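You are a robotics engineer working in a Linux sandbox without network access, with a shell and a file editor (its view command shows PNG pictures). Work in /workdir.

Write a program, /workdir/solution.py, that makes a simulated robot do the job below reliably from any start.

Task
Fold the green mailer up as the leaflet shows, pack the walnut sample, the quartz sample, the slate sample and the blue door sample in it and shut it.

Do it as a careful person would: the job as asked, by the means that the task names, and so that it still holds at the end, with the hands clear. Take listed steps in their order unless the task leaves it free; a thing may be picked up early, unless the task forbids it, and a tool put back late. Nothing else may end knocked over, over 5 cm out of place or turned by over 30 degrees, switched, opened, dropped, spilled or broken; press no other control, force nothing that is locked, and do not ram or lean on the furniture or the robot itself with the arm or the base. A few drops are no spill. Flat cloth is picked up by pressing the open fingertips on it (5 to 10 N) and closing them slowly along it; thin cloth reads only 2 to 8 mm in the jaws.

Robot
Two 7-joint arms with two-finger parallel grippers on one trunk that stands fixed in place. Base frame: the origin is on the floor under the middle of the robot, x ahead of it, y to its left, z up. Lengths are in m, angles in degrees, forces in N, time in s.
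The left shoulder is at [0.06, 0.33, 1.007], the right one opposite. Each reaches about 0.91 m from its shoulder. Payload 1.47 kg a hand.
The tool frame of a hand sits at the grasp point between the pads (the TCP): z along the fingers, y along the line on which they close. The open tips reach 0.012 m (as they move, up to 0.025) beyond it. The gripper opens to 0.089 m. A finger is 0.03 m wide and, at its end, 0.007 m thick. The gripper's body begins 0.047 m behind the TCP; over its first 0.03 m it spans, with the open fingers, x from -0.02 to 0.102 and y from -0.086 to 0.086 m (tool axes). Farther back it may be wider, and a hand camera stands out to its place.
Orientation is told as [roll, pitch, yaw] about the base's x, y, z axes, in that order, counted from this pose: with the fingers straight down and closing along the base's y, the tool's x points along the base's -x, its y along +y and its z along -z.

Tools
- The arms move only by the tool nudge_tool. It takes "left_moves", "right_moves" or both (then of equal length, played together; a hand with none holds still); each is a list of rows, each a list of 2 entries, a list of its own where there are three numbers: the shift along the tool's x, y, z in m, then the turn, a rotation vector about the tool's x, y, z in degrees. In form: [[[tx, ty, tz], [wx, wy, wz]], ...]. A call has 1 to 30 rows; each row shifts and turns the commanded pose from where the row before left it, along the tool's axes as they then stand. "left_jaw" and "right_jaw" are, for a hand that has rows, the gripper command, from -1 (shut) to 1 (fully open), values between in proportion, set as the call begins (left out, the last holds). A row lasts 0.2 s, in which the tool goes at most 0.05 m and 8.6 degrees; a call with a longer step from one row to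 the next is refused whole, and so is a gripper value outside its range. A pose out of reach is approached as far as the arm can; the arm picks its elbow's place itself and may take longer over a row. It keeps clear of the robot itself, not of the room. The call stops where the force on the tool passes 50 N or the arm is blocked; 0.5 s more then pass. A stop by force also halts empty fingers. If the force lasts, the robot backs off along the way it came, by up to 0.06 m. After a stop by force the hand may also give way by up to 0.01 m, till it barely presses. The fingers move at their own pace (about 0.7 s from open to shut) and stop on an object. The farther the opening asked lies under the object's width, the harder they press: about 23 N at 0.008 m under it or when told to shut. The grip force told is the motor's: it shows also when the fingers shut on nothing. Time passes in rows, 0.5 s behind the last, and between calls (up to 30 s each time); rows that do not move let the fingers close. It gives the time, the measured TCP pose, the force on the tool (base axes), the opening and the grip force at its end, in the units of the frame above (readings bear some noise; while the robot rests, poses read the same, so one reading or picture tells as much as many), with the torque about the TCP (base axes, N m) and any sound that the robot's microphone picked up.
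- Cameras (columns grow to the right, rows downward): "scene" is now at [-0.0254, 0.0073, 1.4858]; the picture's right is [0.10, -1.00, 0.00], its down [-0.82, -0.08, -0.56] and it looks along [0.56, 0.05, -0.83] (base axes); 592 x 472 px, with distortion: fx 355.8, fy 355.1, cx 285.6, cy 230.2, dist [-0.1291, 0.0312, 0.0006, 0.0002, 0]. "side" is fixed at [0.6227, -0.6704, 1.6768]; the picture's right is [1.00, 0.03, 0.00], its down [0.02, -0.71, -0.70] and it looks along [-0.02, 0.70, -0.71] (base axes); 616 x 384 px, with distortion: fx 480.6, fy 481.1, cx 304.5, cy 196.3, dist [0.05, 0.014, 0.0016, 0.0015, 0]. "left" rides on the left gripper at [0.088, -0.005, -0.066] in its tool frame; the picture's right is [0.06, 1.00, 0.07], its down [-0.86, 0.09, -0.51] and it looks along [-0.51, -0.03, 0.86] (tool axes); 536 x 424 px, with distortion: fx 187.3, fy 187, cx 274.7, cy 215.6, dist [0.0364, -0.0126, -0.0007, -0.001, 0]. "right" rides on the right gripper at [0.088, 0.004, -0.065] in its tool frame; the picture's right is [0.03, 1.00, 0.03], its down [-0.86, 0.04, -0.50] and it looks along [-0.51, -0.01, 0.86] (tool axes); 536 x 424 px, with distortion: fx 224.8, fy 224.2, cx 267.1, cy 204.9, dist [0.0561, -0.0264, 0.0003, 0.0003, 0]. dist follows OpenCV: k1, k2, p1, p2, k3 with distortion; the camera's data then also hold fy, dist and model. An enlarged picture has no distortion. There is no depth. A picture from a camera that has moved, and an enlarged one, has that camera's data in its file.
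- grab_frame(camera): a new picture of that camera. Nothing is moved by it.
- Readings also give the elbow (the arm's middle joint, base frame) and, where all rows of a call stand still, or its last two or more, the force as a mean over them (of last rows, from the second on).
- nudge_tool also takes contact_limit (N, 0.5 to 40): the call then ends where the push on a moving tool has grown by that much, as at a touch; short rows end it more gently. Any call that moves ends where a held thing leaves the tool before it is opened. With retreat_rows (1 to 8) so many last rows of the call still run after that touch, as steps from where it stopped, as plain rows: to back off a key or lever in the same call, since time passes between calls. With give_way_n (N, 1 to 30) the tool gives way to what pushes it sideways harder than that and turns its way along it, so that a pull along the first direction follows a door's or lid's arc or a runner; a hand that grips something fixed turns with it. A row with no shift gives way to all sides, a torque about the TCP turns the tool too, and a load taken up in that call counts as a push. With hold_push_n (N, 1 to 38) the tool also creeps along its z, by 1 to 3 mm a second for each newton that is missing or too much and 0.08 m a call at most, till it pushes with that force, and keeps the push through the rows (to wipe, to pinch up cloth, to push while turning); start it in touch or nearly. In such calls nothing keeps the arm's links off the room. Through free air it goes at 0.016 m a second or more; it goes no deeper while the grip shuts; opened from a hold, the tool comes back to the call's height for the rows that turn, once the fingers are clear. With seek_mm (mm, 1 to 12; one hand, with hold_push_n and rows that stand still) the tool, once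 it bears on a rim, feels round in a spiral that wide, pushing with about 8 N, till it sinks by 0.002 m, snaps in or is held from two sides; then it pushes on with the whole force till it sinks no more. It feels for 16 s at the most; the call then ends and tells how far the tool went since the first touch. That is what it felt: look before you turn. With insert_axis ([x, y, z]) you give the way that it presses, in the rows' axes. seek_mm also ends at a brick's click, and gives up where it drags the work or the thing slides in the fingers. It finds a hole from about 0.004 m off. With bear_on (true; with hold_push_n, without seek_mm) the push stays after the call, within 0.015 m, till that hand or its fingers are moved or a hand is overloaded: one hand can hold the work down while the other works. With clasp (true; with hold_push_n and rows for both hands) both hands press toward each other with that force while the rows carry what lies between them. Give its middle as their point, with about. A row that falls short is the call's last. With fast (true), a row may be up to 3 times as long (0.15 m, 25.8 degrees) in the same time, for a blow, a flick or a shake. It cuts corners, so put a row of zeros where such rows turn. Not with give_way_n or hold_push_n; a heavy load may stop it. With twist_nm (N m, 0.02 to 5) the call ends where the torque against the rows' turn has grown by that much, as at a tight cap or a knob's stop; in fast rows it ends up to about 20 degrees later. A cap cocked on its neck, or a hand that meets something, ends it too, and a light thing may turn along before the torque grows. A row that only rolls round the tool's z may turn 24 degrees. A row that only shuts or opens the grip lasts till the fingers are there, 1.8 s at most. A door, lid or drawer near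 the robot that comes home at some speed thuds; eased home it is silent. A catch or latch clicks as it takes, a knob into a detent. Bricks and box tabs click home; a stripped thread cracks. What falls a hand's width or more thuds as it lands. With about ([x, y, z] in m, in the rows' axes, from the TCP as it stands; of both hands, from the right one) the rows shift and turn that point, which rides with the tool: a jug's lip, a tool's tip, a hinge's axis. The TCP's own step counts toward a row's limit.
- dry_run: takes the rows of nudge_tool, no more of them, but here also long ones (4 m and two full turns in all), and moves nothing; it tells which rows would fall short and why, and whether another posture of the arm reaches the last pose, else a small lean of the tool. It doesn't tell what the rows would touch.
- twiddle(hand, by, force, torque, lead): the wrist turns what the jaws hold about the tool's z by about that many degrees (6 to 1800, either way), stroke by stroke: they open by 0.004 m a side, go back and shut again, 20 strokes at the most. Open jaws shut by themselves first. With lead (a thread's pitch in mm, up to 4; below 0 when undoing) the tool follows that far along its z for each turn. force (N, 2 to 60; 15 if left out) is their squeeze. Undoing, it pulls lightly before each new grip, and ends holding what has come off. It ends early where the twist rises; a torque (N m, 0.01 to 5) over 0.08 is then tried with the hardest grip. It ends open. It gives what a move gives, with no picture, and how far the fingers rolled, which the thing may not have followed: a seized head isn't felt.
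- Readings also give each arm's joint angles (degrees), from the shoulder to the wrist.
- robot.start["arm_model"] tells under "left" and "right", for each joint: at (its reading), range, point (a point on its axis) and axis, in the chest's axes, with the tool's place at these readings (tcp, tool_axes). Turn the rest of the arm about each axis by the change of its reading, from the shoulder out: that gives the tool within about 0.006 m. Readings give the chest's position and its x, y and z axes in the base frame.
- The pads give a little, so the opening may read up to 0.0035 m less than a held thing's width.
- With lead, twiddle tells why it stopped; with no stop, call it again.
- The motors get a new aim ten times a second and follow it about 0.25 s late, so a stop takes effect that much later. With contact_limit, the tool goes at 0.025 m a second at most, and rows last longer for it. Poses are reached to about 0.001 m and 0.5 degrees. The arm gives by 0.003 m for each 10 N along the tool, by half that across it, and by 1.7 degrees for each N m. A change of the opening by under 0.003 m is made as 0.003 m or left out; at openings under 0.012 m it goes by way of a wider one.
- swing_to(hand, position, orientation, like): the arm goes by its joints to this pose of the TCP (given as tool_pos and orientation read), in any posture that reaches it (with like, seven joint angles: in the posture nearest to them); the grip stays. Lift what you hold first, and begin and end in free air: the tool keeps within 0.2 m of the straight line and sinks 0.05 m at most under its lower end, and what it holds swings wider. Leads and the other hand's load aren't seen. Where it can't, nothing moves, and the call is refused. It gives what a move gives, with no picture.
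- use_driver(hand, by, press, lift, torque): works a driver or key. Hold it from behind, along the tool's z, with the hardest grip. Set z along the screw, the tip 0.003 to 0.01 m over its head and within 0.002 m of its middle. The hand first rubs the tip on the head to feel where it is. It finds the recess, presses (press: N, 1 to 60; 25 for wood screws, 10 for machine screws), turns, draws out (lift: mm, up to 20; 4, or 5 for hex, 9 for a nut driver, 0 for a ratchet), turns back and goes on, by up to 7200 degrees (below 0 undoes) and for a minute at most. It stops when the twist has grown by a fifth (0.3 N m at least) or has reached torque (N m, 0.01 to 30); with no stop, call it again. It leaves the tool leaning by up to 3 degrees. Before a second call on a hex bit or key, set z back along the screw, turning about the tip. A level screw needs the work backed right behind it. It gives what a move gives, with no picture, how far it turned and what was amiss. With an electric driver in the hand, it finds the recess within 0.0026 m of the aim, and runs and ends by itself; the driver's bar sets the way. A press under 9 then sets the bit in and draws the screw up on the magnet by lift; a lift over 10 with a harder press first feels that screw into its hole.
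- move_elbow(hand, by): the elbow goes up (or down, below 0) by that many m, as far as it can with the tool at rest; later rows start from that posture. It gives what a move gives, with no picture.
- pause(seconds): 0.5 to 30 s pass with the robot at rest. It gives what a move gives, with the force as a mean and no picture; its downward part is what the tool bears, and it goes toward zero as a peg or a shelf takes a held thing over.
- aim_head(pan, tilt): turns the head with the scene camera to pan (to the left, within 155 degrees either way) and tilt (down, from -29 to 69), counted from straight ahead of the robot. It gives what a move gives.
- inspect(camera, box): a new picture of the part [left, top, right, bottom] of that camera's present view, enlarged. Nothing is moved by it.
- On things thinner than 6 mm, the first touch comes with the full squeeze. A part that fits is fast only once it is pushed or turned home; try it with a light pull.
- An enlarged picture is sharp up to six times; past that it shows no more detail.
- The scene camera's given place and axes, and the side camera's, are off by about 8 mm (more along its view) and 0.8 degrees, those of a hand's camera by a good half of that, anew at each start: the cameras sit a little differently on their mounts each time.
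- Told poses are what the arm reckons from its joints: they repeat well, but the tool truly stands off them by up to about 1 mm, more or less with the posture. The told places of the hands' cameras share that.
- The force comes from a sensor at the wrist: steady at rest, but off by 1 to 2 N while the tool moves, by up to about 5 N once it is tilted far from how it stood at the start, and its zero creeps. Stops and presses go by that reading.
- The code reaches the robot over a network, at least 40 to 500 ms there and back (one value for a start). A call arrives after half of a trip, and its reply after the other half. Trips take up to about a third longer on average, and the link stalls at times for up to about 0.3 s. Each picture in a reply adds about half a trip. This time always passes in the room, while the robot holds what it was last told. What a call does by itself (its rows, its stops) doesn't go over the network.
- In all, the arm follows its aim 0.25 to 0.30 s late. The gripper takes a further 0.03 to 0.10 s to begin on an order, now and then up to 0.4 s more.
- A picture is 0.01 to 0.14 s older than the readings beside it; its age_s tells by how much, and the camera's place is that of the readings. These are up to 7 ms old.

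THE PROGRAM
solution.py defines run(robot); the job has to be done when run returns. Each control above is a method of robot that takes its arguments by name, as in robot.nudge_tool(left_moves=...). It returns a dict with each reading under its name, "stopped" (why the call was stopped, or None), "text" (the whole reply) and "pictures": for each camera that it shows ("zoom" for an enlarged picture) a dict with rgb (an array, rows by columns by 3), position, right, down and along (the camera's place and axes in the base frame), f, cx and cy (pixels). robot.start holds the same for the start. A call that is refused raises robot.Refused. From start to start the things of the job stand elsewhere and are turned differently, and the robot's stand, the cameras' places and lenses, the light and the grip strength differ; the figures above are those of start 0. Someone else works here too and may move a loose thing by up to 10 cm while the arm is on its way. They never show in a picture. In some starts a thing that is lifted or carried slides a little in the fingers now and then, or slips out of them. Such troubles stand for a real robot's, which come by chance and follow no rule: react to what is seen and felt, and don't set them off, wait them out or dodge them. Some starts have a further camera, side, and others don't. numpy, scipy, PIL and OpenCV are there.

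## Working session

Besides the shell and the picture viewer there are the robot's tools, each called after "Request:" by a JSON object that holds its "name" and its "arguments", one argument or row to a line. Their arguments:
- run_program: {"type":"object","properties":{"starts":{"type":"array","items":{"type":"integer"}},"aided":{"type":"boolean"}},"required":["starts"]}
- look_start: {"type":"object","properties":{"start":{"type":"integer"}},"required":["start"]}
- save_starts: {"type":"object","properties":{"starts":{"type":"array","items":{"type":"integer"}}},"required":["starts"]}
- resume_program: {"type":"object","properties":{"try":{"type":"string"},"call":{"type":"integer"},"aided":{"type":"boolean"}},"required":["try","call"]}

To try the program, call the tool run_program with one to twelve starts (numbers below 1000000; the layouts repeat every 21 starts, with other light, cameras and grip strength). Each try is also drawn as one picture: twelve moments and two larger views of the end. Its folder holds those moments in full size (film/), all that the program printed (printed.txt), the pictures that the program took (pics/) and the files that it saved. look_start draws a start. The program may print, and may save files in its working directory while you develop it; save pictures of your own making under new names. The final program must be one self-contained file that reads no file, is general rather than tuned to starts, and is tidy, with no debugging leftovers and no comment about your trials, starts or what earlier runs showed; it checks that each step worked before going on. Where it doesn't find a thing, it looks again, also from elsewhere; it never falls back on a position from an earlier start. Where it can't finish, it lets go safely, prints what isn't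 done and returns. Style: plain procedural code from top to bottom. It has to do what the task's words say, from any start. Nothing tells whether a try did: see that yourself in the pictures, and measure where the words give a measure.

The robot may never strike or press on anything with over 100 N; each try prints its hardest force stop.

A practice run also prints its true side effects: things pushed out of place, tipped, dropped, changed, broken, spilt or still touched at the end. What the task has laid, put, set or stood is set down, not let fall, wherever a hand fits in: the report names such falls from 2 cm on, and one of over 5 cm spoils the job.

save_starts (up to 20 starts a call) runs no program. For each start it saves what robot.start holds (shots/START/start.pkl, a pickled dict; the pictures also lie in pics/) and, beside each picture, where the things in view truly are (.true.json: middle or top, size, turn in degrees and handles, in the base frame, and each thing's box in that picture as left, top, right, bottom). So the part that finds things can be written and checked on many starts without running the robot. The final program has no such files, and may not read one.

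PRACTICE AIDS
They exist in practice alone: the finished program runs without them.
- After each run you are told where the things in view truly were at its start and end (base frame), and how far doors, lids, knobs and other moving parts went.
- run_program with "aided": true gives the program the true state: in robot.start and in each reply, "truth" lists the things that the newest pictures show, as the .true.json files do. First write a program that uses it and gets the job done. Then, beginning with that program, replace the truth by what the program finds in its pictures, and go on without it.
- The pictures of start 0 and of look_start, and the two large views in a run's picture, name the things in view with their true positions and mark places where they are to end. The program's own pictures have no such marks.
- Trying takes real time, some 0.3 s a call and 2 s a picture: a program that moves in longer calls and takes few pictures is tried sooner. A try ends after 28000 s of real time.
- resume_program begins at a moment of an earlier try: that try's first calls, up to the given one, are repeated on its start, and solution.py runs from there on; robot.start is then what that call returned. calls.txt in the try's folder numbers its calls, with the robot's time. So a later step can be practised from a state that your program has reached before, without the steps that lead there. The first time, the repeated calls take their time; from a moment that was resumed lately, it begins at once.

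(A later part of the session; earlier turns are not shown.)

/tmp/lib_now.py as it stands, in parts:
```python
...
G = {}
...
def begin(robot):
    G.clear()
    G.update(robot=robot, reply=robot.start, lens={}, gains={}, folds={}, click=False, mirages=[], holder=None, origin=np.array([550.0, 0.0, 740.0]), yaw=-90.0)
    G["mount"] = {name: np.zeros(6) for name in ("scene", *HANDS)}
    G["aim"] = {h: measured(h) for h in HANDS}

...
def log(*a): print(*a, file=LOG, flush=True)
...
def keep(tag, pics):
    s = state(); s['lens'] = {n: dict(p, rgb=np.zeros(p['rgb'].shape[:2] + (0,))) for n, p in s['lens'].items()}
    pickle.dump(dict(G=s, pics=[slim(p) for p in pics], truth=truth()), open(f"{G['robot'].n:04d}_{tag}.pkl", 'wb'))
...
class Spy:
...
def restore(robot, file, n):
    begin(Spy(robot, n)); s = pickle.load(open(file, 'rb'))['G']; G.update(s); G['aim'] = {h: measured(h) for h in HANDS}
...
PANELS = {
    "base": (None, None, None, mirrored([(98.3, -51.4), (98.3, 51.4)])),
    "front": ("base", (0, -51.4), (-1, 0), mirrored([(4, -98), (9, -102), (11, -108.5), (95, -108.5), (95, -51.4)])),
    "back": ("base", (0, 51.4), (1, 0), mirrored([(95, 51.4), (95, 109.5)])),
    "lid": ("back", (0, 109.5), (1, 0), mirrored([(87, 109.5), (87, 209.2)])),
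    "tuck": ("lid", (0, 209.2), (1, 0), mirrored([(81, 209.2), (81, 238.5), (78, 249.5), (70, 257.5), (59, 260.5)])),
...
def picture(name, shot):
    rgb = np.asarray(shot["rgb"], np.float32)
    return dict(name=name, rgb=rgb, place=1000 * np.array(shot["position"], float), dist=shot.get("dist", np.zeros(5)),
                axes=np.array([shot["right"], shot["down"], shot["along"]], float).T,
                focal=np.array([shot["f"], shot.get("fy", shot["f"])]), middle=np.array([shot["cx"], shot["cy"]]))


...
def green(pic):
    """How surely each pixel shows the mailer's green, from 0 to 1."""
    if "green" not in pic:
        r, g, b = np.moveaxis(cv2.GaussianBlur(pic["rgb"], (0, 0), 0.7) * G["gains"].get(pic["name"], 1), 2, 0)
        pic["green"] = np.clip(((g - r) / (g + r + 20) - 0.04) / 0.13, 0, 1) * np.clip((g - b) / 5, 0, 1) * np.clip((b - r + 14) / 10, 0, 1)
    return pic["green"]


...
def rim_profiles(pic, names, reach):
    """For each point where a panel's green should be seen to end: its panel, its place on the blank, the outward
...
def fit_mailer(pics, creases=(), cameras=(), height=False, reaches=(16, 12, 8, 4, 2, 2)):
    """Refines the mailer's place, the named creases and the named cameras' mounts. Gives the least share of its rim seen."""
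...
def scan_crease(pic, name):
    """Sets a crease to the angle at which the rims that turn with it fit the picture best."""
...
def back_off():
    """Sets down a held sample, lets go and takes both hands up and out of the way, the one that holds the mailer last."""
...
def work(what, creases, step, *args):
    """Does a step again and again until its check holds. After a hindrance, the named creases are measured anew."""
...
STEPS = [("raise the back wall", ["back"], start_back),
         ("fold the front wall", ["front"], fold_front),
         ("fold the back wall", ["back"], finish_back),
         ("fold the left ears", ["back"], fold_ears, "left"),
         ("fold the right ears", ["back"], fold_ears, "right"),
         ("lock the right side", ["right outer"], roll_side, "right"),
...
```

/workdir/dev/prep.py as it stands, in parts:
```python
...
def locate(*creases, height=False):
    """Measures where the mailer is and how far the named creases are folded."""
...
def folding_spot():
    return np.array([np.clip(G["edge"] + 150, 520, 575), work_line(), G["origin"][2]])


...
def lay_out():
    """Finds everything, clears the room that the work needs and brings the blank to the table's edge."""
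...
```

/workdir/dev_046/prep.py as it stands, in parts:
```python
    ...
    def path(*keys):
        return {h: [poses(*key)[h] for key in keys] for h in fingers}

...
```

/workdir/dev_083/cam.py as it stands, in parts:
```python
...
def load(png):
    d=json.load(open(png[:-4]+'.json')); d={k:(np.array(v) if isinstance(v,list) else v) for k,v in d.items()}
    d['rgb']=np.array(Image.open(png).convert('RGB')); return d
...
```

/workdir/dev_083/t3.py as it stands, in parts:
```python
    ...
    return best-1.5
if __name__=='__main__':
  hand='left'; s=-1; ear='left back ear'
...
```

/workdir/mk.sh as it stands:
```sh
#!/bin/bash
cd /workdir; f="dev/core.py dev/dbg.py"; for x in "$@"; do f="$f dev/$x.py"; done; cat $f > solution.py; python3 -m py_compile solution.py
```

View /tmp/m.png

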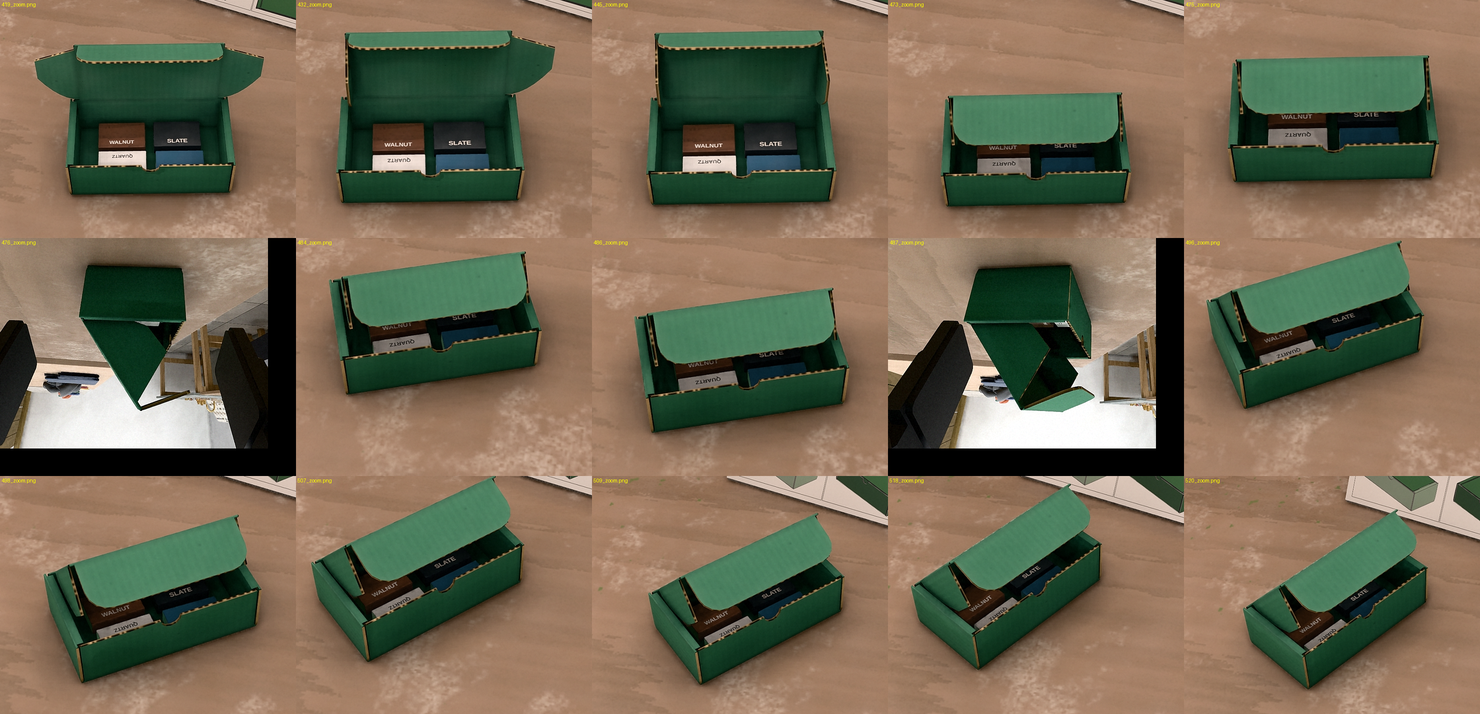

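```bash
cd /workdir && sed -n '/^def front_stands/,/^def finish_back/p' dev/fold.py; sed -n '/^def view_lid/,/^    s, axes, first/p' dev/fold.py | tail -8; sed -n '/^def fit_mailer/,/^def spot_mailer/p' dev/see.py; grep -n "^def " dev/see.py; ./rs; grep -c caught runs/0[5-8]*/log.txt | grep -v ":0"; grep " lid \| home " runs/087_start541/log.txt | cut -c1-170
```

```text
def front_stands():
    return G["folds"].get("front", 0) > 72


def fold_front():
    """Lifts the overhanging front wall from below and folds it far over, so that it springs back to upright."""
    if front_stands():
        return True
    holder = near_hand()
    hand, s = OTHER[holder], -SIDE[holder]
    skew = rot(UP, -25 * s)
    presser, lifter = sided(holder, 25), sided(hand, 0, 20) @ skew

    def below(angle, depth, gap):
        edge = np.array([s * 30, -51.4 - 57 * cos(angle), 57 * sin(angle)])
        return at(*(edge + lifter @ skew.T @ [0, s * (18 + gap), depth]), lifter)

    def outside(angle):
        axes = sided(hand, np.interp(angle, [90, 120], [0, 14]), np.interp(angle, [90, 130], [20, 10]))
        return against("front", {"front": angle}, s * 30, -95.4, axes @ rot(UP, np.interp(angle, [90, 130], [-25 * s, 0])))

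    go({holder: [at(-s * 60, 0, 90, presser), at(s * 15, 16, 75, presser), at(s * 15, 16, 30, presser)],
        hand: [at(s * 170, -140, 90, lifter), at(s * 30, -140, 60, lifter), below(0, -15, 12)]}, jaws=SHUT)
    hold(holder, s * 15, 16, presser)
    go({hand: [below(0, 36, 12), below(0, 36, 2)]}, step=12)
    note("below", *HANDS); J(hand)
    go({hand: [below(*key, -2) for key in ((0, 36), (5, 30), (12, 25), (20, 21), (30, 18), (45, 15), (60, 14), (75, 14))]}, step=8)
    note("F75", *HANDS)
    go({hand: [outside(a) for a in (90, 105, 120, 135)]}, step=10)
    # From here on the ears bear on the side flaps and have to give way.
    go({hand: [outside(142), outside(150)]}, step=2)
    go({hand: shifted(hand, [0, 0, -4])}, step=2, wait=18)
    note("F150", *HANDS); J(hand)
    go({hand: [outside(a) for a in (135, 110, 90, 70)] + [at(s * 30, -95, 90, lifter)]}, step=15)
    let_go(holder)
    go({holder: [at(-s * 10, 0, 90, presser), aside(holder)], hand: [at(s * 120, -95, 110, lifter), aside(hand)]})
    G["folds"]["front"] = 84
    locate("front", "back")
    return front_stands()


def work_spot():
    """Well onto the table, but while the lid still leans far back, near enough to reach behind it."""
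    x, y, z = folding_spot()
    return np.array([x if G["folds"]["back"] > 70 else min(x, max(530, G["edge"] + 65)), y, z])


def at_spot():
    return np.linalg.norm(G["origin"] - work_spot()) < 25 and abs(wrap(G["yaw"] + 90)) < 8


def bring_to_spot():
    """Takes the mailer by its front wall and pushes it to where the work is done."""
    pinch_front("right", 30, 10)
    G["origin"], G["yaw"] = work_spot(), -90.0
    go({"right": steady("right", 30, 10)}, step=15)
    leave_front("right", 30, 10)
    locate()


def finish_back():
        far = min((outside("lid", v, lid, tuck) for v in np.arange(130, 195, 0.25)), key=lambda p: abs(np.linalg.norm(p - near) - gap))
        return tips(near + rise * UP, 1, max(np.degrees(np.arctan2(far[2] - near[2], far[1] - near[1])), -10, -0.4 * lid))

    folding = (0, 70), (3, 90), (10, 100), (18, 105), (26, 108), (33, 111), (40, 114), (47, 116), (54, 117), (59, 118), (64, 115)
    closing = (70, 14), (77, 9), (84, 3), (90, -2), (93, -2)
    if G["folds"]["lid"] > 30:
        view_lid(hand)
    s, axes, first = SIDE[hand], sided(hand, 0), max(G["folds"]["lid"], 0)
def fit_mailer(pics, creases=(), cameras=(), height=False, reaches=(16, 12, 8, 4, 2, 2)):
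    """Refines the mailer's place, the named creases and the named cameras' mounts. Gives the least share of its rim seen."""
    def apply(x):
        G["origin"] = np.array([x[0], x[1], x[2] if height else G["origin"][2]])
        G["yaw"] = wrap(x[3])
        G["folds"].update(zip(creases, x[4:]))
        G["mount"].update(zip(cameras, x[4 + len(creases):].reshape(-1, 6)))

    def misses(x):
        apply(x)
        parts = [np.zeros(0)]
        for pic, (panel, points, normal, target, _) in zip(pics, found):
            world = points.copy()
            for name in set(panel):
                world[panel == name] = placed(name, points[panel == name], G["folds"], G["origin"], G["yaw"])
            parts.append(((project(pic, world) - target) * normal).sum(1))
        return np.concatenate(parts)

    prior = np.array([*G["origin"], G["yaw"], *(G["folds"].get(c, 0) for c in creases), *[0] * 6 * len(cameras)], float)
    spread = np.array([50, 50, 50, 20] + [4] * len(creases) + [3, 3, 3, 0.3, 0.3, 0.3] * len(cameras))
    x = np.concatenate([prior[:4 + len(creases)]] + [G["mount"][c] for c in cameras])
    for reach in reaches:
        found = [rim_matches(pic, reach) for pic in pics]
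        miss = misses(x)
        slopes = np.array([misses(x + 0.01 * e) - miss for e in np.eye(len(x))]) / 0.01
        step = np.zeros(len(x))
        for _ in range(8):
            weighted = slopes / (1 + ((miss + step @ slopes) / (0.35 * reach)) ** 2) / reach
            step = -np.linalg.solve(weighted @ slopes.T + np.diag(spread ** -2.0), weighted @ miss + (x - prior) / spread ** 2)
        x = x + step
        apply(x)
    return min(f[4] for f in found)


def scan_crease(pic, name):
    """Sets a crease to the angle at which the rims that turn with it fit the picture best."""
    moving = [name]
    for panel in PANELS:
        if PANELS[panel][0] in moving:
            moving.append(panel)
    expected, scores = G["folds"].get(name, 0), {}
    for angle in range(-20, 93 if name == "lid" else 130, 2):
        G["folds"][name] = angle
        scores[angle] = (rim_profiles(pic, moving, 2)[4].max(1) - 0.3).sum() - 0.01 * abs(angle - expected)
    G["folds"][name] = max(scores, key=scores.get)


# ---------------------------------------------------------------- finding the table, the leaflet and the samples

def line_strength(pic, points, across):
    """How much the colour changes across each row of points, along most of that row."""
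    ahead, behind = project(pic, points + across), project(pic, points - across)
    change = np.linalg.norm(read(tones(pic), ahead) - read(tones(pic), behind), axis=-1)
    usable = shown(pic, ahead) & (read(green(pic), ahead) + read(green(pic), behind) < 0.5)
    ranked = np.sort(np.where(usable, change, np.inf), axis=1)
    count = usable.sum(1)
    return np.where(count > 0.25 * usable.shape[1], ranked[np.arange(len(count)), count // 3], 0)


def find_edge(pics, nearest, farthest, yaws, half):
    """Sets the table's front edge: its x at y = 0, and the direction that leads square onto the table."""
    found = []
    for yaw in yaws:
        points = grid(np.array([(nearest + farthest) / 2, 0, G["origin"][2]]), yaw, ((farthest - nearest) / 2, half), 2)[:, ::4]
        strength = sum(np.sqrt(line_strength(pic, points, rot(UP, yaw) @ [3, 0, 0])) for pic in pics)
        x, y, _ = points[strength.argmax(), 0]
        found.append((strength.max(), x + y * sin(yaw) / cos(yaw), yaw))
    _, G["edge"], G["square"] = max(found)


def on_table(depth, left, z=0.0):
    """The point so far behind the table's edge and so far along it to the left."""
    return np.stack(np.broadcast_arrays(depth, left, z), -1) @ rot(UP, G["square"]).T + [G["edge"], 0, G["origin"][2]]


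def table_place(points):
    return (points - on_table(0, 0)) @ rot(UP, G["square"])


def find_ends(pic):
    """Sets where the table ends on the right and on the left."""
    lefts = np.arange(-1000.0, 1000, 4)
    strength = ndimage.maximum_filter1d(line_strength(pic, on_table(np.arange(20, 520, 8), lefts[:, None]), rot(UP, G["square"]) @ [0, 6, 0]), 9)
    span = TABLE_WIDTH // 4
    first = (np.sqrt(strength[:-span]) + np.sqrt(strength[span:])).argmax()
    G["ends"] = lefts[first], lefts[first + span]


def leaflet_points(foot, yaw, left, up):
    """Points of a leaflet that stands with the middle of its foot there."""
    return foot + np.stack([up * sin(LEAFLET_LEAN), left, up * cos(LEAFLET_LEAN)], -1) @ rot(UP, yaw).T


def find_leaflet(pic):
    """Sets the place and turn of the leaflet, a light sheet, from its foot and its two sides. Gives how clearly they show."""
    t = np.linspace(0.05, 0.95, 12)
    feet = on_table(np.arange(280, 700, 6.0), np.arange(G["ends"][0] + 200, G["ends"][1] - 200, 6)[:, None]).reshape(-1, 1, 3)
    light, found = np.log(pic["rgb"][..., 1:].mean(2) + 25), []
    for yaw in G["square"] + np.arange(-24, 25, 2):
        levels = []
        for inset in (5, -5):
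            half = LEAFLET_WIDTH / 2 - inset
            left, up = np.r_[(2 * t - 1) * half, 0 * t + half, 0 * t - half], np.r_[0 * t + 1.5 * inset, 220 * t, 220 * t]
            levels.append(read(light, project(pic, leaflet_points(feet, yaw, left, up))))
        score = np.clip(levels[0] - levels[1], -0.1, 0.25).mean(1)
        found.append((score.max(), yaw, feet[score.argmax(), 0]))
    score, yaw, foot = max(found, key=lambda f: f[0])
    G["leaflet"] = foot, yaw
    return score


def block_scores(pic, middle, yaw, half, cell, size):
    """For a block of this size and turn, standing at each point of a grid: how clearly its four sides show."""
    points, lines, score = grid(middle, yaw, half, cell), [], 0
    for z in (size[2], 0):
        image = read(tones(pic), project(pic, points + z * UP))
        slopes = [np.roll(image, 1, axis) - np.roll(image, -1, axis) for axis in (0, 1)]
        power = [(s * s).sum(-1, keepdims=True) for s in slopes]
        runs = (int(0.9 * size[1] / cell) | 1, 1), (1, int(0.9 * size[0] / cell) | 1)
        lines.append([np.linalg.norm(cv2.blur(s * p / (sum(power) + 1e-6) / (np.sqrt(sum(power)) + 0.1), run), axis=-1)
                      for s, p, run in zip(slopes, power, runs)])
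    toward = (pic["place"] - points) @ rot(UP, yaw)
    for axis, (upper, lower) in enumerate(zip(*lines)):
        for sign in (-1, 1):
            side = np.where(sign * toward[..., axis] > 0, (upper + lower) / 2, upper)
            score = score + 0.25 / (0.01 + np.roll(side, -sign * round(size[axis] / 2 / cell), axis))
    inner = int(size[0] / 2 / cell) + 2
    keep = (slice(inner, -inner),) * 2
    return points[keep].reshape(-1, 3), (shown(pic, project(pic, points)) / score)[keep].ravel()


def find_blocks(pic, middle, radius, cell, count, size=SAMPLE, allowed=None):
    """The clearest blocks around a point, each as its score, the middle of its foot and the direction of its length."""
    rows, blocks = [], []
    for yaw in range(-90, 90, 10 if cell > 2 else 3):
        points, score = block_scores(pic, middle, yaw, (radius + 40, radius + 40), cell, size)
        score *= (np.linalg.norm(points - middle, axis=1) < radius) & (allowed(pic, points) if allowed else True)
        best = np.argpartition(-score, 600)[:600]
        tops = points[best, None] + grid(size[2] * UP, yaw, (0.4 * size[0], 0.4 * size[1]), 12).reshape(-1, 3)
        bare = read(green(pic), project(pic, tops)).mean(1) < 0.3
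        rows.append(np.column_stack([score[best] * bare, points[best], np.full(600, yaw)]))
    rows = np.vstack(rows)
    while len(rows) and len(blocks) < count:
        row = rows[rows[:, 0].argmax()]
        blocks.append((row[0], row[1:4], row[4]))
        rows = rows[np.linalg.norm(rows[:, 1:4] - row[1:4], axis=1) > 35]
    return blocks
5:def picture(name, shot):
12:def project(pic, points):
24:def read(image, pixels):
29:def shown(pic, pixels):
33:def grid(middle, yaw, half, cell):
40:def grab(name):
46:def zoom(name, points, margin):
59:def green(pic):
67:def balance(pic):
73:def shows_green(pic, points):
78:def tones(pic):
88:def placed(name, points, folds, origin, yaw):
93:def spot_mailer(pic):
114:def rims():
130:def covered(pic, points, reach):
143:def rim_profiles(pic, names, reach):
166:def rim_matches(pic, reach):
179:def fit_mailer(pics, creases=(), cameras=(), height=False, reaches=(16, 12, 8, 4, 2, 2)):
213:def scan_crease(pic, name):
228:def line_strength(pic, points, across):
238:def find_edge(pics, nearest, farthest, yaws, half):
249:def on_table(depth, left, z=0.0):
254:def table_place(points):
258:def find_ends(pic):
267:def leaflet_points(foot, yaw, left, up):
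272:def find_leaflet(pic):
290:def block_scores(pic, middle, yaw, half, cell, size):
310:def find_blocks(pic, middle, radius, cell, count, size=SAMPLE, allowed=None):
runs/055_start3/log.txt:2
runs/058_start16/log.txt:1
== shut the lid 401 964.6
#404 lid r 0.7,44.6,171.4 e 0.7,0.7,0.9 F -1.0,0.1,1.5 w45.2 Lwg=90 Rwg=87 T=72 |-2.2,-0.4,0.1,0.5
#405 lid r 1.0,37.8,158.5 e 1.0,1.1,1.0 F -0.9,-0.5,2.7 w45.2 Lwg=90 lid=3 Rwg=87 T=88 |-2.2,-0.4,0.1,0.5
#406 lid r 1.1,27.6,147.6 e 1.1,1.7,1.9 F -1.0,-0.1,3.6 w45.2 Lwg=90 lid=8 Rwg=87 T=97 |-2.2,-0.4,0.1,0.5
#407 lid r 1.3,16.7,136.7 e 1.3,1.5,2.2 F -0.9,0.5,3.8 w45.2 Lwg=90 lid=14 Rwg=87 T=103 |-2.2,-0.4,0.1,0.5
#408 lid r 1.6,7.9,127.5 e 1.6,2.3,4.3 F -1.0,1.1,6.4 w46.4 Lwg=90 lid=16 Rwg=87 T=106 |-2.3,-0.3,0.1,0.5
#409 lid r 0.9,1.8,118.7 e 0.9,2.7,5.3 F -0.2,0.5,6.8 w46.8 Lwg=90 lid=23 Rwg=87 T=108 |-2.2,-0.4,0.1,0.5
#410 lid r 0.7,-3.2,109.9 e 0.7,2.6,5.3 F -0.7,1.0,7.0 w46.8 Lwg=90 lid=30 Rwg=87 T=112 |-2.2,-0.4,0.1,0.5
#411 lid r 0.6,-7.4,100.7 e 0.6,2.4,4.1 F 0.5,-1.4,8.2 w46.8 Lwg=90 lid=38 Rwg=87 T=115 |-2.2,-0.4,0.1,0.5
#412 lid r 0.5,-11.2,92.1 e 0.5,2.1,3.5 F -2.5,0.8,4.6 w46.8 Lwg=90 lid=46 Rwg=88 T=117 |-2.2,-0.0,0.1,0.4
#413 lid r 0.4,-13.6,86.0 e 0.4,1.4,3.4 F -1.7,-1.0,4.9 w46.4 Lwg=90 lid=51 Rwg=88 T=117 |-2.2,0.3,0.1,0.5
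#414 lid r 0.8,-16.4,79.4 e 0.8,2.1,2.1 F -1.5,0.9,3.5 w46.8 Lwg=90 lid=58 Rwg=88 T=116 |-1.9,0.7,0.1,0.2
#415 lid r 1.1,-19.3,77.0 e 1.1,1.6,3.7 F 0.1,-1.5,6.7 w46.8 Lwg=90 lid=62 Rwg=88 T=111 |-1.9,0.7,0.1,0.2
#416 lid r 0.4,-22.4,73.3 e 0.4,1.0,4.5 F -0.0,-2.0,7.1 w46.8 Lwg=90 lid=69 Rwg=88 T=104 |-2.3,0.6,0.1,0.2
#417 lid r 0.8,-24.2,68.5 e 0.8,0.9,3.9 F 0.1,-1.8,6.4 w46.4 Lwg=90 lid=78 Rwg=89 T=100 |-2.3,1.3,0.1,0.2
#418 lid r 0.4,-23.9,66.5 e 0.4,1.7,5.6 F -0.4,-1.0,7.9 w46.8 Lwg=90 lid=83 Rwg=89 T=96 |-2.3,1.6,0.1,0.2
#420 lid r 0.4,-24.1,60.0 e 0.4,1.5,2.0 F 0.7,1.4,4.3 w44.8 Lwg=90 lid=90 Rwg=89 T=89 |-2.3,1.6,0.1,0.2
#423 home r -0.2,-37.7,57.1 e -0.2,0.3,2.1 F 0.5,-1.4,5.7 Lwg=90 lid=92 Rwg=89 T=88 |-2.3,1.6,0.1,0.2
```

```bash
cd /workdir && cat > dev/z7.py <<'E'

def run(robot):
    begin(Spy(robot))
    lay_out()
    log("==", "probe", G["robot"].n, G["reply"]["time_s"]); keep("state", [])
E
./mk.sh model see prep fold main z7
```

```text
(no output)
```

Request:
{"name": "run_program", "arguments": {
  "starts": [604],
  "aided": true
}}

```text
start 604: the program ran to its end; ended at 209 s after 104 calls; force stops 0; side effects: none; picture: runs/091_start604/film.png
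truly, at the start (base frame, m): green mailer middle [0.553, -0.045, 0.732], turned -48.0 degrees; walnut sample middle [0.505, -0.335, 0.739], turned 152.0 degrees; green mailer inside top [0.556, -0.043, 0.734], turned -48.0 degrees; quartz sample middle [0.369, -0.394, 0.739], turned -100.0 degrees; slate sample middle [0.537, 0.306, 0.739], turned 90.0 degrees; blue door sample middle [0.789, 0.205, 0.739], turned 70.0 degrees; green mailer left inner wall middle [0.425, 0.097, 0.732], turned to -0.0 degrees (shut 90.0, open 0.0); green mailer left wall top middle [0.446, 0.073, 0.732], turned to -0.0 degrees (shut 90.0, open 0.0); green mailer left outer wall middle [0.468, 0.049, 0.732], turned to -0.0 degrees (shut 90.0, open 0.0); green mailer left back ear middle [0.533, 0.095, 0.732], turned to 0.0 degrees (shut 90.0, open 0.0); green mailer front wall middle [0.494, -0.099, 0.732], turned to 0.0 degrees (shut 90.0, open 0.0); green mailer right front ear middle [0.573, -0.185, 0.732], turned to -0.0 degrees (shut 90.0, open 0.0); green mailer left lid wing middle [0.599, 0.142, 0.732], turned to 0.0 degrees (shut 90.0, open 0.0); green mailer left front ear middle [0.416, -0.011, 0.732], turned to -0.0 degrees (shut 90.0, open 0.0); green mailer right outer wall middle [0.639, -0.14, 0.732], turned to -0.0 degrees (shut 90.0, open 0.0); green mailer back wall middle [0.613, 0.009, 0.732], turned to -0.0 degrees (shut 90.0, open 0.0)
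truly, at the end (base frame, m): green mailer middle [0.435, -0.001, 0.732], turned -99.0 degrees; walnut sample middle [0.619, -0.335, 0.739], turned 150.0 degrees; green mailer inside top [0.439, -0.001, 0.734], turned -99.0 degrees; quartz sample middle [0.369, -0.394, 0.739], turned -100.0 degrees; slate sample middle [0.623, 0.305, 0.739], turned 96.0 degrees; blue door sample middle [0.789, 0.205, 0.739], turned 70.0 degrees; green mailer right inner wall middle [0.405, -0.19, 0.734], turned to 0.3 degrees (shut 90.0, open 0.0)
truly, parts that move: green mailer left inner wall turns from 90 (shut) to 0 (open) degrees: -0 at the start, -0 to -0 on the way, 0 at the end; green mailer left wall top turns from 90 (shut) to 0 (open) degrees: -0 at the start, -0.1 to -0 on the way, -0.1 at the end; green mailer left outer wall turns from 90 (shut) to 0 (open) degrees: -0 at the start, -0 to 0.9 on the way, 0.9 at the end; green mailer left back ear turns from 90 (shut) to 0 (open) degrees: 0 at the start, 0 to 0.7 on the way, 0.7 at the end; green mailer front wall turns from 90 (shut) to 0 (open) degrees: 0 at the start, -0.4 to 0 on the way, -0.4 at the end; green mailer right front ear turns from 90 (shut) to 0 (open) degrees: -0 at the start, -0 to 1.3 on the way, 1.3 at the end; green mailer left lid wing turns from 90 (shut) to 0 (open) degrees: 0 at the start, 0 to 0.8 on the way, 0.8 at the end; green mailer left front ear turns from 90 (shut) to 0 (open) degrees: -0 at the start, -0.2 to -0 on the way, -0.2 at the end
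```

```bash
cd /workdir && f=$(ls /workdir/runs/091_start604/*state.pkl); echo $f; tail -3 runs/091_start604/log.txt; cat > dev/z8.py <<E

def run(robot):
    try:
        restore(robot, '$f', 398)
        T = pickle.load(open('/workdir/runs/087_start541/0401_state.pkl', 'rb'))['G']
        G['folds'] = T['folds']; G['packed'] = T['packed']; G['origin'] = folding_spot(); G['yaw'] = -91.0
        locate("lid", "tuck", "right wing")
        work(*STEPS[11])
    except Exception:
        log(traceback.format_exc())
    back_off()
E
./mk.sh model see prep fold main z8; sed -n 1,58p dev/see.py;  sed -n 130,178p dev/see.py
```

```text
/workdir/runs/091_start604/0104_state.pkl
#104 calibrate 0.92 |-0.1,0.3,-0.8,0.0 1.5,3.3,7.1,-0.4,0.2,0.6 0.8,2.6,-1.3,-0.1,0.4,0.2 2.9,0.2,-3.7,0.1,0.2,-0.3
edge 375.50832233657536 -11.5
== probe 104 207.6


# ---------------------------------------------------------------- cameras

def picture(name, shot):
    rgb = np.asarray(shot["rgb"], np.float32)
    return dict(name=name, rgb=rgb, place=1000 * np.array(shot["position"], float), dist=shot.get("dist", np.zeros(5)),
                axes=np.array([shot["right"], shot["down"], shot["along"]], float).T,
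                focal=np.array([shot["f"], shot.get("fy", shot["f"])]), middle=np.array([shot["cx"], shot["cy"]]))


def project(pic, points):
    mount = G["mount"][pic["name"]]
    d = ((points - pic["place"]) @ pic["axes"] - mount[:3]) @ Rotation.from_rotvec(mount[3:], degrees=True).as_matrix()
    depth = np.maximum(d[..., 2], 0.45 * np.linalg.norm(d, axis=-1))
    x, y = d[..., 0] / depth, d[..., 1] / depth
    k1, k2, p1, p2, k3 = pic["dist"]
    r = np.minimum(x * x + y * y, 2)
    gain = 1 + r * (k1 + r * (k2 + r * k3))
    bent = x * gain + 2 * p1 * x * y + p2 * (r + 2 * x * x), y * gain + p1 * (r + 2 * y * y) + 2 * p2 * x * y
    return pic["middle"] + pic["focal"] * np.stack(bent, -1)


def read(image, pixels):
    pixels = np.asarray(pixels, np.float32)
    return cv2.remap(image, pixels[..., 0], pixels[..., 1], cv2.INTER_LINEAR, borderMode=cv2.BORDER_REPLICATE)


def shown(pic, pixels):
    return ((pixels > 2) & (pixels < np.array(pic["rgb"].shape[1::-1]) - 3)).all(-1)


def grid(middle, yaw, half, cell):
    """Level points in rows and columns along the two axes of a frame turned by yaw."""
    a, b = (np.arange(-(h // cell), h // cell + 1) * cell for h in half)
    turn = rot(UP, yaw)
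    return middle + a[:, None, None] * turn[:, 0] + b[None, :, None] * turn[:, 1]


def grab(name):
    G["lens"][name] = picture(name, G["robot"].grab_frame(camera=name)["pictures"][name])
    G["lens"][name]["tool"] = measured(name) if name in HANDS else None
    return G["lens"][name]


def zoom(name, points, margin):
    """An enlarged picture of these points and so many mm around them."""
    lens = G["lens"].get(name) or grab(name)
    if name in HANDS:
        (then, old), (now, new) = lens["tool"], measured(name)
        points = (points - now) @ new @ old.T + then
    pixels = project(lens, np.vstack([points + margin * way for way in np.vstack([np.eye(3), -np.eye(3)])]))
    size = np.array(lens["rgb"].shape[1::-1])
    span = size * min(1, (np.ptp(pixels, axis=0) / size).max())
    corner = np.clip((pixels.min(0) + pixels.max(0) - span) / 2, 0, size - span)
    return picture(name, G["robot"].inspect(camera=name, box=[int(c) for c in (*corner, *(corner + span))])["pictures"]["zoom"])


def covered(pic, points, reach):
    """Whether the mailer lies on the sight line to each point, at most that far behind it."""
    hit = np.zeros(len(points), bool)
    for name, panel in PANELS.items():
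        turn, shift = panel_pose(name, G["folds"])
        eye = (local(pic["place"]) - shift) @ turn
        rays = (points - pic["place"]) @ rot(UP, G["yaw"]) @ turn
        for face in (0, CARD):
            t = (face - eye[2]) / (rays[:, 2] + 1e-9)
            hit |= (t > 0) & ((t - 1) * np.linalg.norm(rays, axis=1) < reach) & within(panel[3], eye + t[:, None] * rays)
    return hit


def rim_profiles(pic, names, reach):
    """For each point where a panel's green should be seen to end: its panel, its place on the blank, the outward
    direction in the picture, the pixels along that direction, and how sharply the green falls off at each."""
    rows = []
    for name in names:
        points, out, cut = RIMS[name]
        turn, shift = panel_pose(name, G["folds"])
        sight = (local(pic["place"]) - shift) @ turn - points
        sight /= np.linalg.norm(sight, axis=1)[:, None]
        facing = (sight * out).sum(1)
        points = points + np.outer((sight[:, 2] > 0) ^ (~cut & (facing > 0)), [0, 0, CARD])
        near = placed(name, np.stack([points, points + np.cross(UP, out), points + 4 * out], 1), G["folds"], G["origin"], G["yaw"])
        rows.append([column[abs(sight[:, 2]) > 0.04] for column in (np.full(len(cut), name), points, near, cut & (facing > 0.45))])
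    panel, points, near, brown = (np.concatenate(column) for column in zip(*rows))
    pixels = project(pic, near)
    normal = (pixels[:, 1] - pixels[:, 0])[:, ::-1] * [1, -1]
    normal *= (np.sign((normal * (pixels[:, 2] - pixels[:, 0])).sum(1)) / (np.linalg.norm(normal, axis=1) + 1e-9))[:, None]
    keep = shown(pic, pixels[:, 0]) & ~covered(pic, near[:, 0], -4) & (brown | ~covered(pic, near[:, 2], 1000))
    line = pixels[keep, :1] + np.arange(-reach - 2, reach + 2.1, 0.5)[:, None] * normal[keep, None]
    level = read(green(pic), line) if keep.any() else line[..., 0]
    return panel[keep], points[keep], normal[keep], line[:, 4:-4], level[:, 1:-7] - level[:, 7:-1]


def rim_matches(pic, reach):
    """The rim points that are found within so many pixels, with where they are found; and their share of all."""
    panel, points, normal, line, fall = rim_profiles(pic, PANELS, reach)
    best = (fall * np.exp(-0.7 * np.linspace(-1, 1, fall.shape[1]) ** 2)).argmax(1)
    keep = np.flatnonzero(fall[np.arange(len(best)), best] > 0.4)
    target, normal = line[keep, best[keep]], normal[keep]
    if len(keep):
        offsets = np.arange(-3, 3.1, 0.5)
        slope = np.maximum(-np.diff(read(pic["rgb"][..., 1] - pic["rgb"][..., 0], target[:, None] + offsets[:, None] * normal[:, None])), 0.01) ** 3
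        target = target + normal * (slope @ (offsets[1:] - 0.25) / slope.sum(1))[:, None]
    return panel[keep], points[keep], normal, target, len(keep) / max(len(best), 40)
```

Request:
{"name": "resume_program", "arguments": {
  "try": "090_start604",
  "call": 398,
  "aided": true
}}

```text
start 604: the program ran to its end; ended at 1066 s after 75 calls; force stops 0; side effects: none; picture: runs/092_start604/film.png
truly, at the start (base frame, m): green mailer middle [0.553, -0.045, 0.732], turned -48.0 degrees; walnut sample middle [0.505, -0.335, 0.739], turned 152.0 degrees; green mailer inside top [0.556, -0.043, 0.734], turned -48.0 degrees; quartz sample middle [0.369, -0.394, 0.739], turned -100.0 degrees; slate sample middle [0.537, 0.306, 0.739], turned 90.0 degrees; blue door sample middle [0.789, 0.205, 0.739], turned 70.0 degrees; green mailer left inner wall middle [0.425, 0.097, 0.732], turned to -0.0 degrees (shut 90.0, open 0.0); green mailer left wall top middle [0.446, 0.073, 0.732], turned to -0.0 degrees (shut 90.0, open 0.0); green mailer left outer wall middle [0.468, 0.049, 0.732], turned to -0.0 degrees (shut 90.0, open 0.0); green mailer left back ear middle [0.533, 0.095, 0.732], turned to 0.0 degrees (shut 90.0, open 0.0); green mailer front wall middle [0.494, -0.099, 0.732], turned to 0.0 degrees (shut 90.0, open 0.0); green mailer right front ear middle [0.573, -0.185, 0.732], turned to -0.0 degrees (shut 90.0, open 0.0); green mailer left lid wing middle [0.599, 0.142, 0.732], turned to 0.0 degrees (shut 90.0, open 0.0); green mailer left front ear middle [0.416, -0.011, 0.732], turned to -0.0 degrees (shut 90.0, open 0.0); green mailer right outer wall middle [0.639, -0.14, 0.732], turned to -0.0 degrees (shut 90.0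, open 0.0); green mailer back wall middle [0.613, 0.009, 0.732], turned to -0.0 degrees (shut 90.0, open 0.0)
truly, at the end (base frame, m): green mailer middle [0.528, -0.013, 0.732], turned -86.0 degrees; walnut sample middle [0.551, 0.022, 0.742], turned -87.0 degrees; green mailer inside top [0.532, -0.013, 0.734], turned -86.0 degrees; slate sample middle [0.557, -0.049, 0.742], turned -87.0 degrees; blue door sample middle [0.509, -0.052, 0.742], turned -87.0 degrees
truly, parts that move: green mailer left inner wall turns from 90 (shut) to 0 (open) degrees: -0 at the start, -0 to 108.3 on the way, 85 at the end; green mailer left wall top turns from 90 (shut) to 0 (open) degrees: -0 at the start, -0 to 99.5 on the way, 94.3 at the end; green mailer left outer wall turns from 90 (shut) to 0 (open) degrees: -0 at the start, -0.1 to 90.5 on the way, 89.5 at the end; green mailer left back ear turns from 90 (shut) to 0 (open) degrees: 0 at the start, -20.3 to 143.3 on the way, 89.5 at the end; green mailer front wall turns from 90 (shut) to 0 (open) degrees: 0 at the start, -2.4 to 146.4 on the way, 89.6 at the end; green mailer right front ear turns from 90 (shut) to 0 (open) degrees: -0 at the start, -27.9 to 142.9 on the way, 89.4 at the end; green mailer left lid wing turns from 90 (shut) to 0 (open) degrees: 0 at the start, 0 to 156.6 on the way, 92.6 at the end; green mailer left front ear turns from 90 (shut) to 0 (open) degrees: -0 at the start, -27.9 to 146.1 on the way, 89.4 at the end
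```

```bash
cd /workdir && cut -c1-190 runs/092*/log.txt | head -70
```

```text
#399 locate 0.95 527,-17,731 -89.7 lid:-0 T:63 Rwg:89 Lwg=93 Rwg=88 |-1.0,-0.2,-0.8,0.0
== shut the lid 399 950.9
#402 lid r -0.4,45.3,170.8 e -0.4,1.0,0.1 F -0.8,0.6,1.8 w45.6 Lwg=93 Rwg=88 T=72 |-1.0,-0.2,-0.8,-0.3
#403 lid r -0.5,37.9,157.4 e -0.5,1.3,-0.1 F -0.4,0.7,2.4 w45.6 Lwg=93 lid=3 Rwg=88 T=89 |-1.0,-0.2,-0.8,-0.3
#404 lid r -0.6,27.5,146.3 e -0.6,1.6,0.6 F -0.1,0.9,2.2 w45.6 Lwg=93 lid=8 Rwg=88 T=98 |-1.0,-0.2,-0.8,-0.3
#405 lid r -0.5,16.4,135.3 e -0.5,1.3,0.8 F 0.0,0.7,3.1 w45.6 Lwg=93 lid=14 Rwg=88 T=104 |-1.0,-0.2,-0.8,-0.3
#406 lid r -0.5,7.6,123.6 e -0.5,1.9,0.5 F -0.3,2.3,2.9 w46.5 Lwg=93 lid=14 Rwg=88 T=112 |-0.7,-3.6,-0.8,0.3
#407 lid r -0.8,2.1,117.4 e -0.8,3.1,4.1 F 0.4,1.9,6.9 w46.8 Lwg=93 lid=20 Rwg=88 T=113 |-0.7,-3.6,-0.8,0.3
#408 lid r -0.8,-3.6,108.9 e -0.8,2.2,4.3 F -0.4,1.2,7.3 w46.8 Lwg=93 lid=28 Rwg=88 T=116 |-0.7,-3.6,-0.8,0.3
#409 lid r -1.0,-7.7,99.6 e -1.0,2.1,3.0 F -1.7,1.2,5.7 w46.8 Lwg=93 lid=36 Rwg=88 T=119 |-0.7,-3.6,-0.8,0.3
#410 lid r -1.0,-11.5,91.0 e -1.0,1.8,2.4 F -1.1,1.4,4.9 w46.5 Lwg=93 lid=44 Rwg=88 T=121 |-0.7,-3.6,-0.8,0.3
#411 lid r -1.0,-13.4,85.1 e -1.0,1.6,2.4 F -0.6,-0.3,6.4 w46.5 Lwg=93 lid=49 Rwg=88 T=122 |-0.7,-3.6,-0.8,0.3
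#412 lid r -0.9,-17.0,78.5 e -0.9,1.6,1.3 F -2.5,2.0,3.6 w46.5 Lwg=93 lid=56 Rwg=88 T=121 |-0.7,-4.2,-0.8,0.2
#413 lid r -0.6,-19.9,76.0 e -0.6,1.0,2.8 F -0.6,-1.0,7.2 w46.5 Lwg=93 lid=61 Rwg=88 T=118 |-0.7,-4.2,-0.8,0.2
#414 lid r -0.6,-22.3,72.0 e -0.6,1.1,3.1 F 1.7,-2.3,9.2 w47.1 Lwg=93 lid=68 Rwg=88 T=115 |-0.7,-3.6,-0.8,0.2
#415 lid r -1.0,-21.8,71.8 e -1.0,3.3,7.2 F 1.9,-2.7,13.5 w48.7 Lwg=93 lid=71 Rwg=88 T=114 |-0.7,-3.6,-0.8,0.2
#416 lid r -1.0,-20.1,72.4 e -1.0,5.5,11.5 F 4.3,-3.0,20.6 w52.4 Lwg=93 lid=71 Rwg=88 T=113 |-0.7,-3.6,-0.8,0.2
HINDERED <run_path>.Hindered: the lid is caught
#426 locate 0.94 526,-14,731 -89.9 lid:79 |0.6,0.6,-0.8,-0.1
== shut the lid 426 991.5
#427 check r 210.0,0.1,99.9 e 0.0,0.1,-0.1 F -0.5,-0.1,0.3 w88.3 lid=69 Rwg=88 T=103 |0.3,0.2,-0.8,0.2
#428 locate 0.93 527,-14,731 -89.9 lid:79 lid=69 Rwg=88 T=103 |0.2,0.0,-0.8,0.3
#429 locate 1.00 527,-14,731 -89.9 lid:70 lid=69 Rwg=88 T=103 |0.2,0.0,-0.8,0.3
#437 hold l -107.9,0.9,58.0 e 4.2,6.6,13.6 F 0.1,-1.2,20.7 Lwg=93 lid=68 T=103 |0.6,0.7,-0.8,0.0
   q left -3,18,28,129,-11,23,124
#439 lid r 0.1,-33.0,101.8 e 0.1,-0.6,0.1 F -0.2,-0.4,1.0 w45.0 Lwg=93 lid=70 Rwg=88 T=103 |0.6,0.6,-0.8,-0.0
#440 lid r 0.3,-26.2,94.8 e 0.3,-1.8,-0.2 F 0.1,0.6,1.1 w45.0 Lwg=93 lid=70 Rwg=88 T=103 |0.6,0.6,-0.8,-0.0
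#441 lid r 0.1,-20.3,92.4 e 0.1,-1.0,0.6 F 0.2,-0.2,2.3 w45.3 Lwg=93 lid=70 Rwg=88 T=103 |0.6,0.6,-0.8,-0.0
#442 lid r -0.2,-19.0,90.9 e -0.2,-2.4,0.6 F 0.8,-3.9,3.6 w45.6 Lwg=93 lid=71 Rwg=88 T=102 |0.6,0.6,-0.8,-0.0
#443 lid r -0.1,-17.9,90.3 e -0.1,-2.9,0.9 F 1.0,-4.9,4.4 w45.9 Lwg=93 lid=72 Rwg=88 T=101 |0.6,0.6,-0.8,-0.0
#444 lid r -0.2,-16.9,89.1 e -0.2,-3.6,0.5 F 1.5,-6.2,4.8 w45.9 Lwg=93 lid=73 Rwg=88 T=99 |0.6,0.6,-0.8,-0.0
#445 lid r -0.4,-15.0,88.6 e -0.4,-3.3,0.8 F 1.5,-5.5,3.6 w45.9 Lwg=93 lid=73 Rwg=88 T=99 |0.2,2.7,-0.8,1.2
#446 lid r -0.4,-14.7,88.3 e -0.4,-4.2,1.0 F 0.6,-6.1,3.9 w45.9 Lwg=93 lid=73 Rwg=88 T=99 |0.2,2.7,-0.8,1.2
#447 lid r -0.7,-14.1,88.3 e -0.7,-4.2,1.2 F 1.8,-6.9,4.0 w45.9 Lwg=93 lid=74 Rwg=88 T=99 |0.4,2.7,-0.8,0.8
#448 lid r -0.3,-15.3,82.0 e -0.3,-3.8,0.5 F 2.2,-5.4,3.8 w45.9 Lwg=93 lid=78 Rwg=88 T=97 |0.1,4.6,-0.8,1.7
#449 lid r -0.3,-18.2,76.1 e -0.3,-3.2,-0.2 F 1.6,-4.2,2.8 w45.6 Lwg=93 lid=82 T=95 |0.1,4.7,-0.8,1.7
#450 lid r -0.7,-21.5,73.6 e -0.7,-0.6,0.4 F -1.1,0.9,1.4 w45.0 Lwg=93 lid=80 Rwg=89 T=98 |0.1,4.6,-0.8,1.7
#451 lid r -0.1,-23.6,69.6 e -0.1,-0.2,0.8 F -0.3,0.0,0.7 w45.0 Lwg=93 lid=80 Rwg=89 T=98 |0.1,4.6,-0.8,1.7
#452 lid r -0.4,-25.5,66.9 e -0.4,-0.5,2.3 F -0.3,-0.6,3.9 w45.0 Lwg=93 lid=82 T=97 |0.1,4.7,-0.8,1.7
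#453 lid r -0.5,-25.6,62.6 e -0.5,-0.0,1.7 F 1.3,-0.5,3.5 w45.0 Lwg=93 lid=87 T=92 |0.1,4.7,-0.8,1.7
#454 lid r -0.6,-25.6,60.2 e -0.6,-0.0,2.2 F -0.1,-0.8,3.4 w45.0 Lwg=93 lid=90 T=90 |0.1,4.7,-0.8,1.7
#459 home r 0.1,-38.4,57.1 e 0.1,-0.4,2.1 F 1.1,-1.4,4.5 Lwg=93 lid=92 Rwg=89 T=88 |-1.1,1.1,-0.8,3.8
#463 check r 209.9,-0.8,100.2 e -0.1,-0.8,0.2 F 0.0,0.5,1.0 w88.7 lid=92 Rwg=89 T=88 |-1.3,1.0,-0.8,3.8
#464 locate 0.90 528,-14,731 -86.5 lid:42 lid=92 Rwg=89 T=88 |-1.1,-0.1,-0.8,0.4
#465 locate 1.00 528,-14,731 -86.5 lid:88 lid=92 Rwg=89 T=88 |-1.1,-0.1,-0.8,0.4
```

```bash
cd /workdir && ./mk.sh model see prep fold main && cp solution.py /tmp/lib_now.py && cp final_090.py solution.py && cat > /tmp/sv.py <<'E'
import sys; sys.path.insert(0,'/tmp')
import os; os.chdir('/tmp')
from lib_now import *
import json,glob
from PIL import Image
def load(n,name,d='/workdir/runs/090_start604/pics/'):
    j=json.load(open(f'{d}{n}_zoom.json')); j['rgb']=np.array(Image.open(f'{d}{n}_zoom.png').convert('RGB')); return picture(name,j)
def loc(pic):
    loose=[n for n in PANELS if n.split()[-1] in ("lid","tuck","wing")]
    fit_mailer([pic],reaches=(30,24,16,12,8,4)); scan_crease(pic,'lid'); s=fit_mailer([pic],loose,reaches=(8,6,4,2,2))
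    print(round(s,2),G['origin'],round(G['yaw'],1),{k:round(G['folds'][k]) for k in loose})
def prof(pic):
    moving=[n for n in PANELS if n.split()[-1] in ("lid","tuck","wing")]; e=G['folds']['lid']; o=[]
    for a in range(0,93,4):
        G['folds']['lid']=a; r=rim_profiles(pic,moving,2)[4].max(1); o.append(f"{a}:{(r-0.3).sum():.0f}/{len(r)}")
    G['folds']['lid']=e; print(*o)
def draw(pic,f):
    im=np.ascontiguousarray(pic['rgb'].astype(np.uint8)); g=np.repeat((255*np.clip(green(pic),0,1)).astype(np.uint8)[...,None],3,2)
    for l in rim_profiles(pic,PANELS,2)[3]:
        for i in (im,g): cv2.circle(i,tuple(int(x) for x in l[len(l)//2]),2,(255,0,0),-1)
    Image.fromarray(np.hstack([im,g])).save(f)
if __name__=='__main__':
    G.update(pickle.load(open('/workdir/runs/092_start604/0399_state.pkl','rb'))['G'])
    loc(load(473,'scene')); loc(load(475,'scene'))
    p=load(476,'right'); prof(p); scan_crease(p,'lid'); print(G['folds']['lid']); G['folds']['lid']=34; draw(p,'/tmp/m.png')
E
python3 /tmp/sv.py; sed -n 59,77p dev/see.py
```

```text
0.94 [527.2 -13.8 731.3] -89.4 {'lid': 40, 'tuck': 63, 'left wing': 93, 'right wing': 88}
0.93 [527.1 -13.8 731.3] -89.4 {'lid': 40, 'tuck': 64, 'left wing': 93, 'right wing': 87}
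0:-24/82 4:-25/86 8:-25/87 12:-29/99 16:-30/108 20:-28/108 24:-26/109 28:-23/98 32:-13/71 36:3/37 40:14/27 44:6/14 48:-11/68 52:-12/97 56:-13/97 60:-13/96 64:-14/94 68:-12/93 72:-10/93 76:-7/91 80:-7/89 84:6/88 88:21/86 92:18/43
88
def green(pic):
    """How surely each pixel shows the mailer's green, from 0 to 1."""
    if "green" not in pic:
        r, g, b = np.moveaxis(cv2.GaussianBlur(pic["rgb"], (0, 0), 0.7) * G["gains"].get(pic["name"], 1), 2, 0)
        pic["green"] = np.clip(((g - r) / (g + r + 20) - 0.04) / 0.13, 0, 1) * np.clip((g - b) / 5, 0, 1) * np.clip((b - r + 14) / 10, 0, 1)
    return pic["green"]


def balance(pic):
    """Sets the gains that take out a camera's colour cast. Part of the flat blank's departure from plain green is its own."""
    colour = np.median(read(pic["rgb"], project(pic, grid(at(0, 50, CARD, DOWN)[0], G["yaw"], (60, 100), 10))), (0, 1)) + 1
    G["gains"][pic["name"]] = np.clip((GREEN / (colour / colour[1])) ** 0.6, 0.85, 1.18).astype(np.float32)


def shows_green(pic, points):
    keep("green", [pic]); log("green", read(green(pic), project(pic, points[None])).mean().round(2), project(pic, points).mean(0))
    return read(green(pic), project(pic, points[None])).mean() > 0.4
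```

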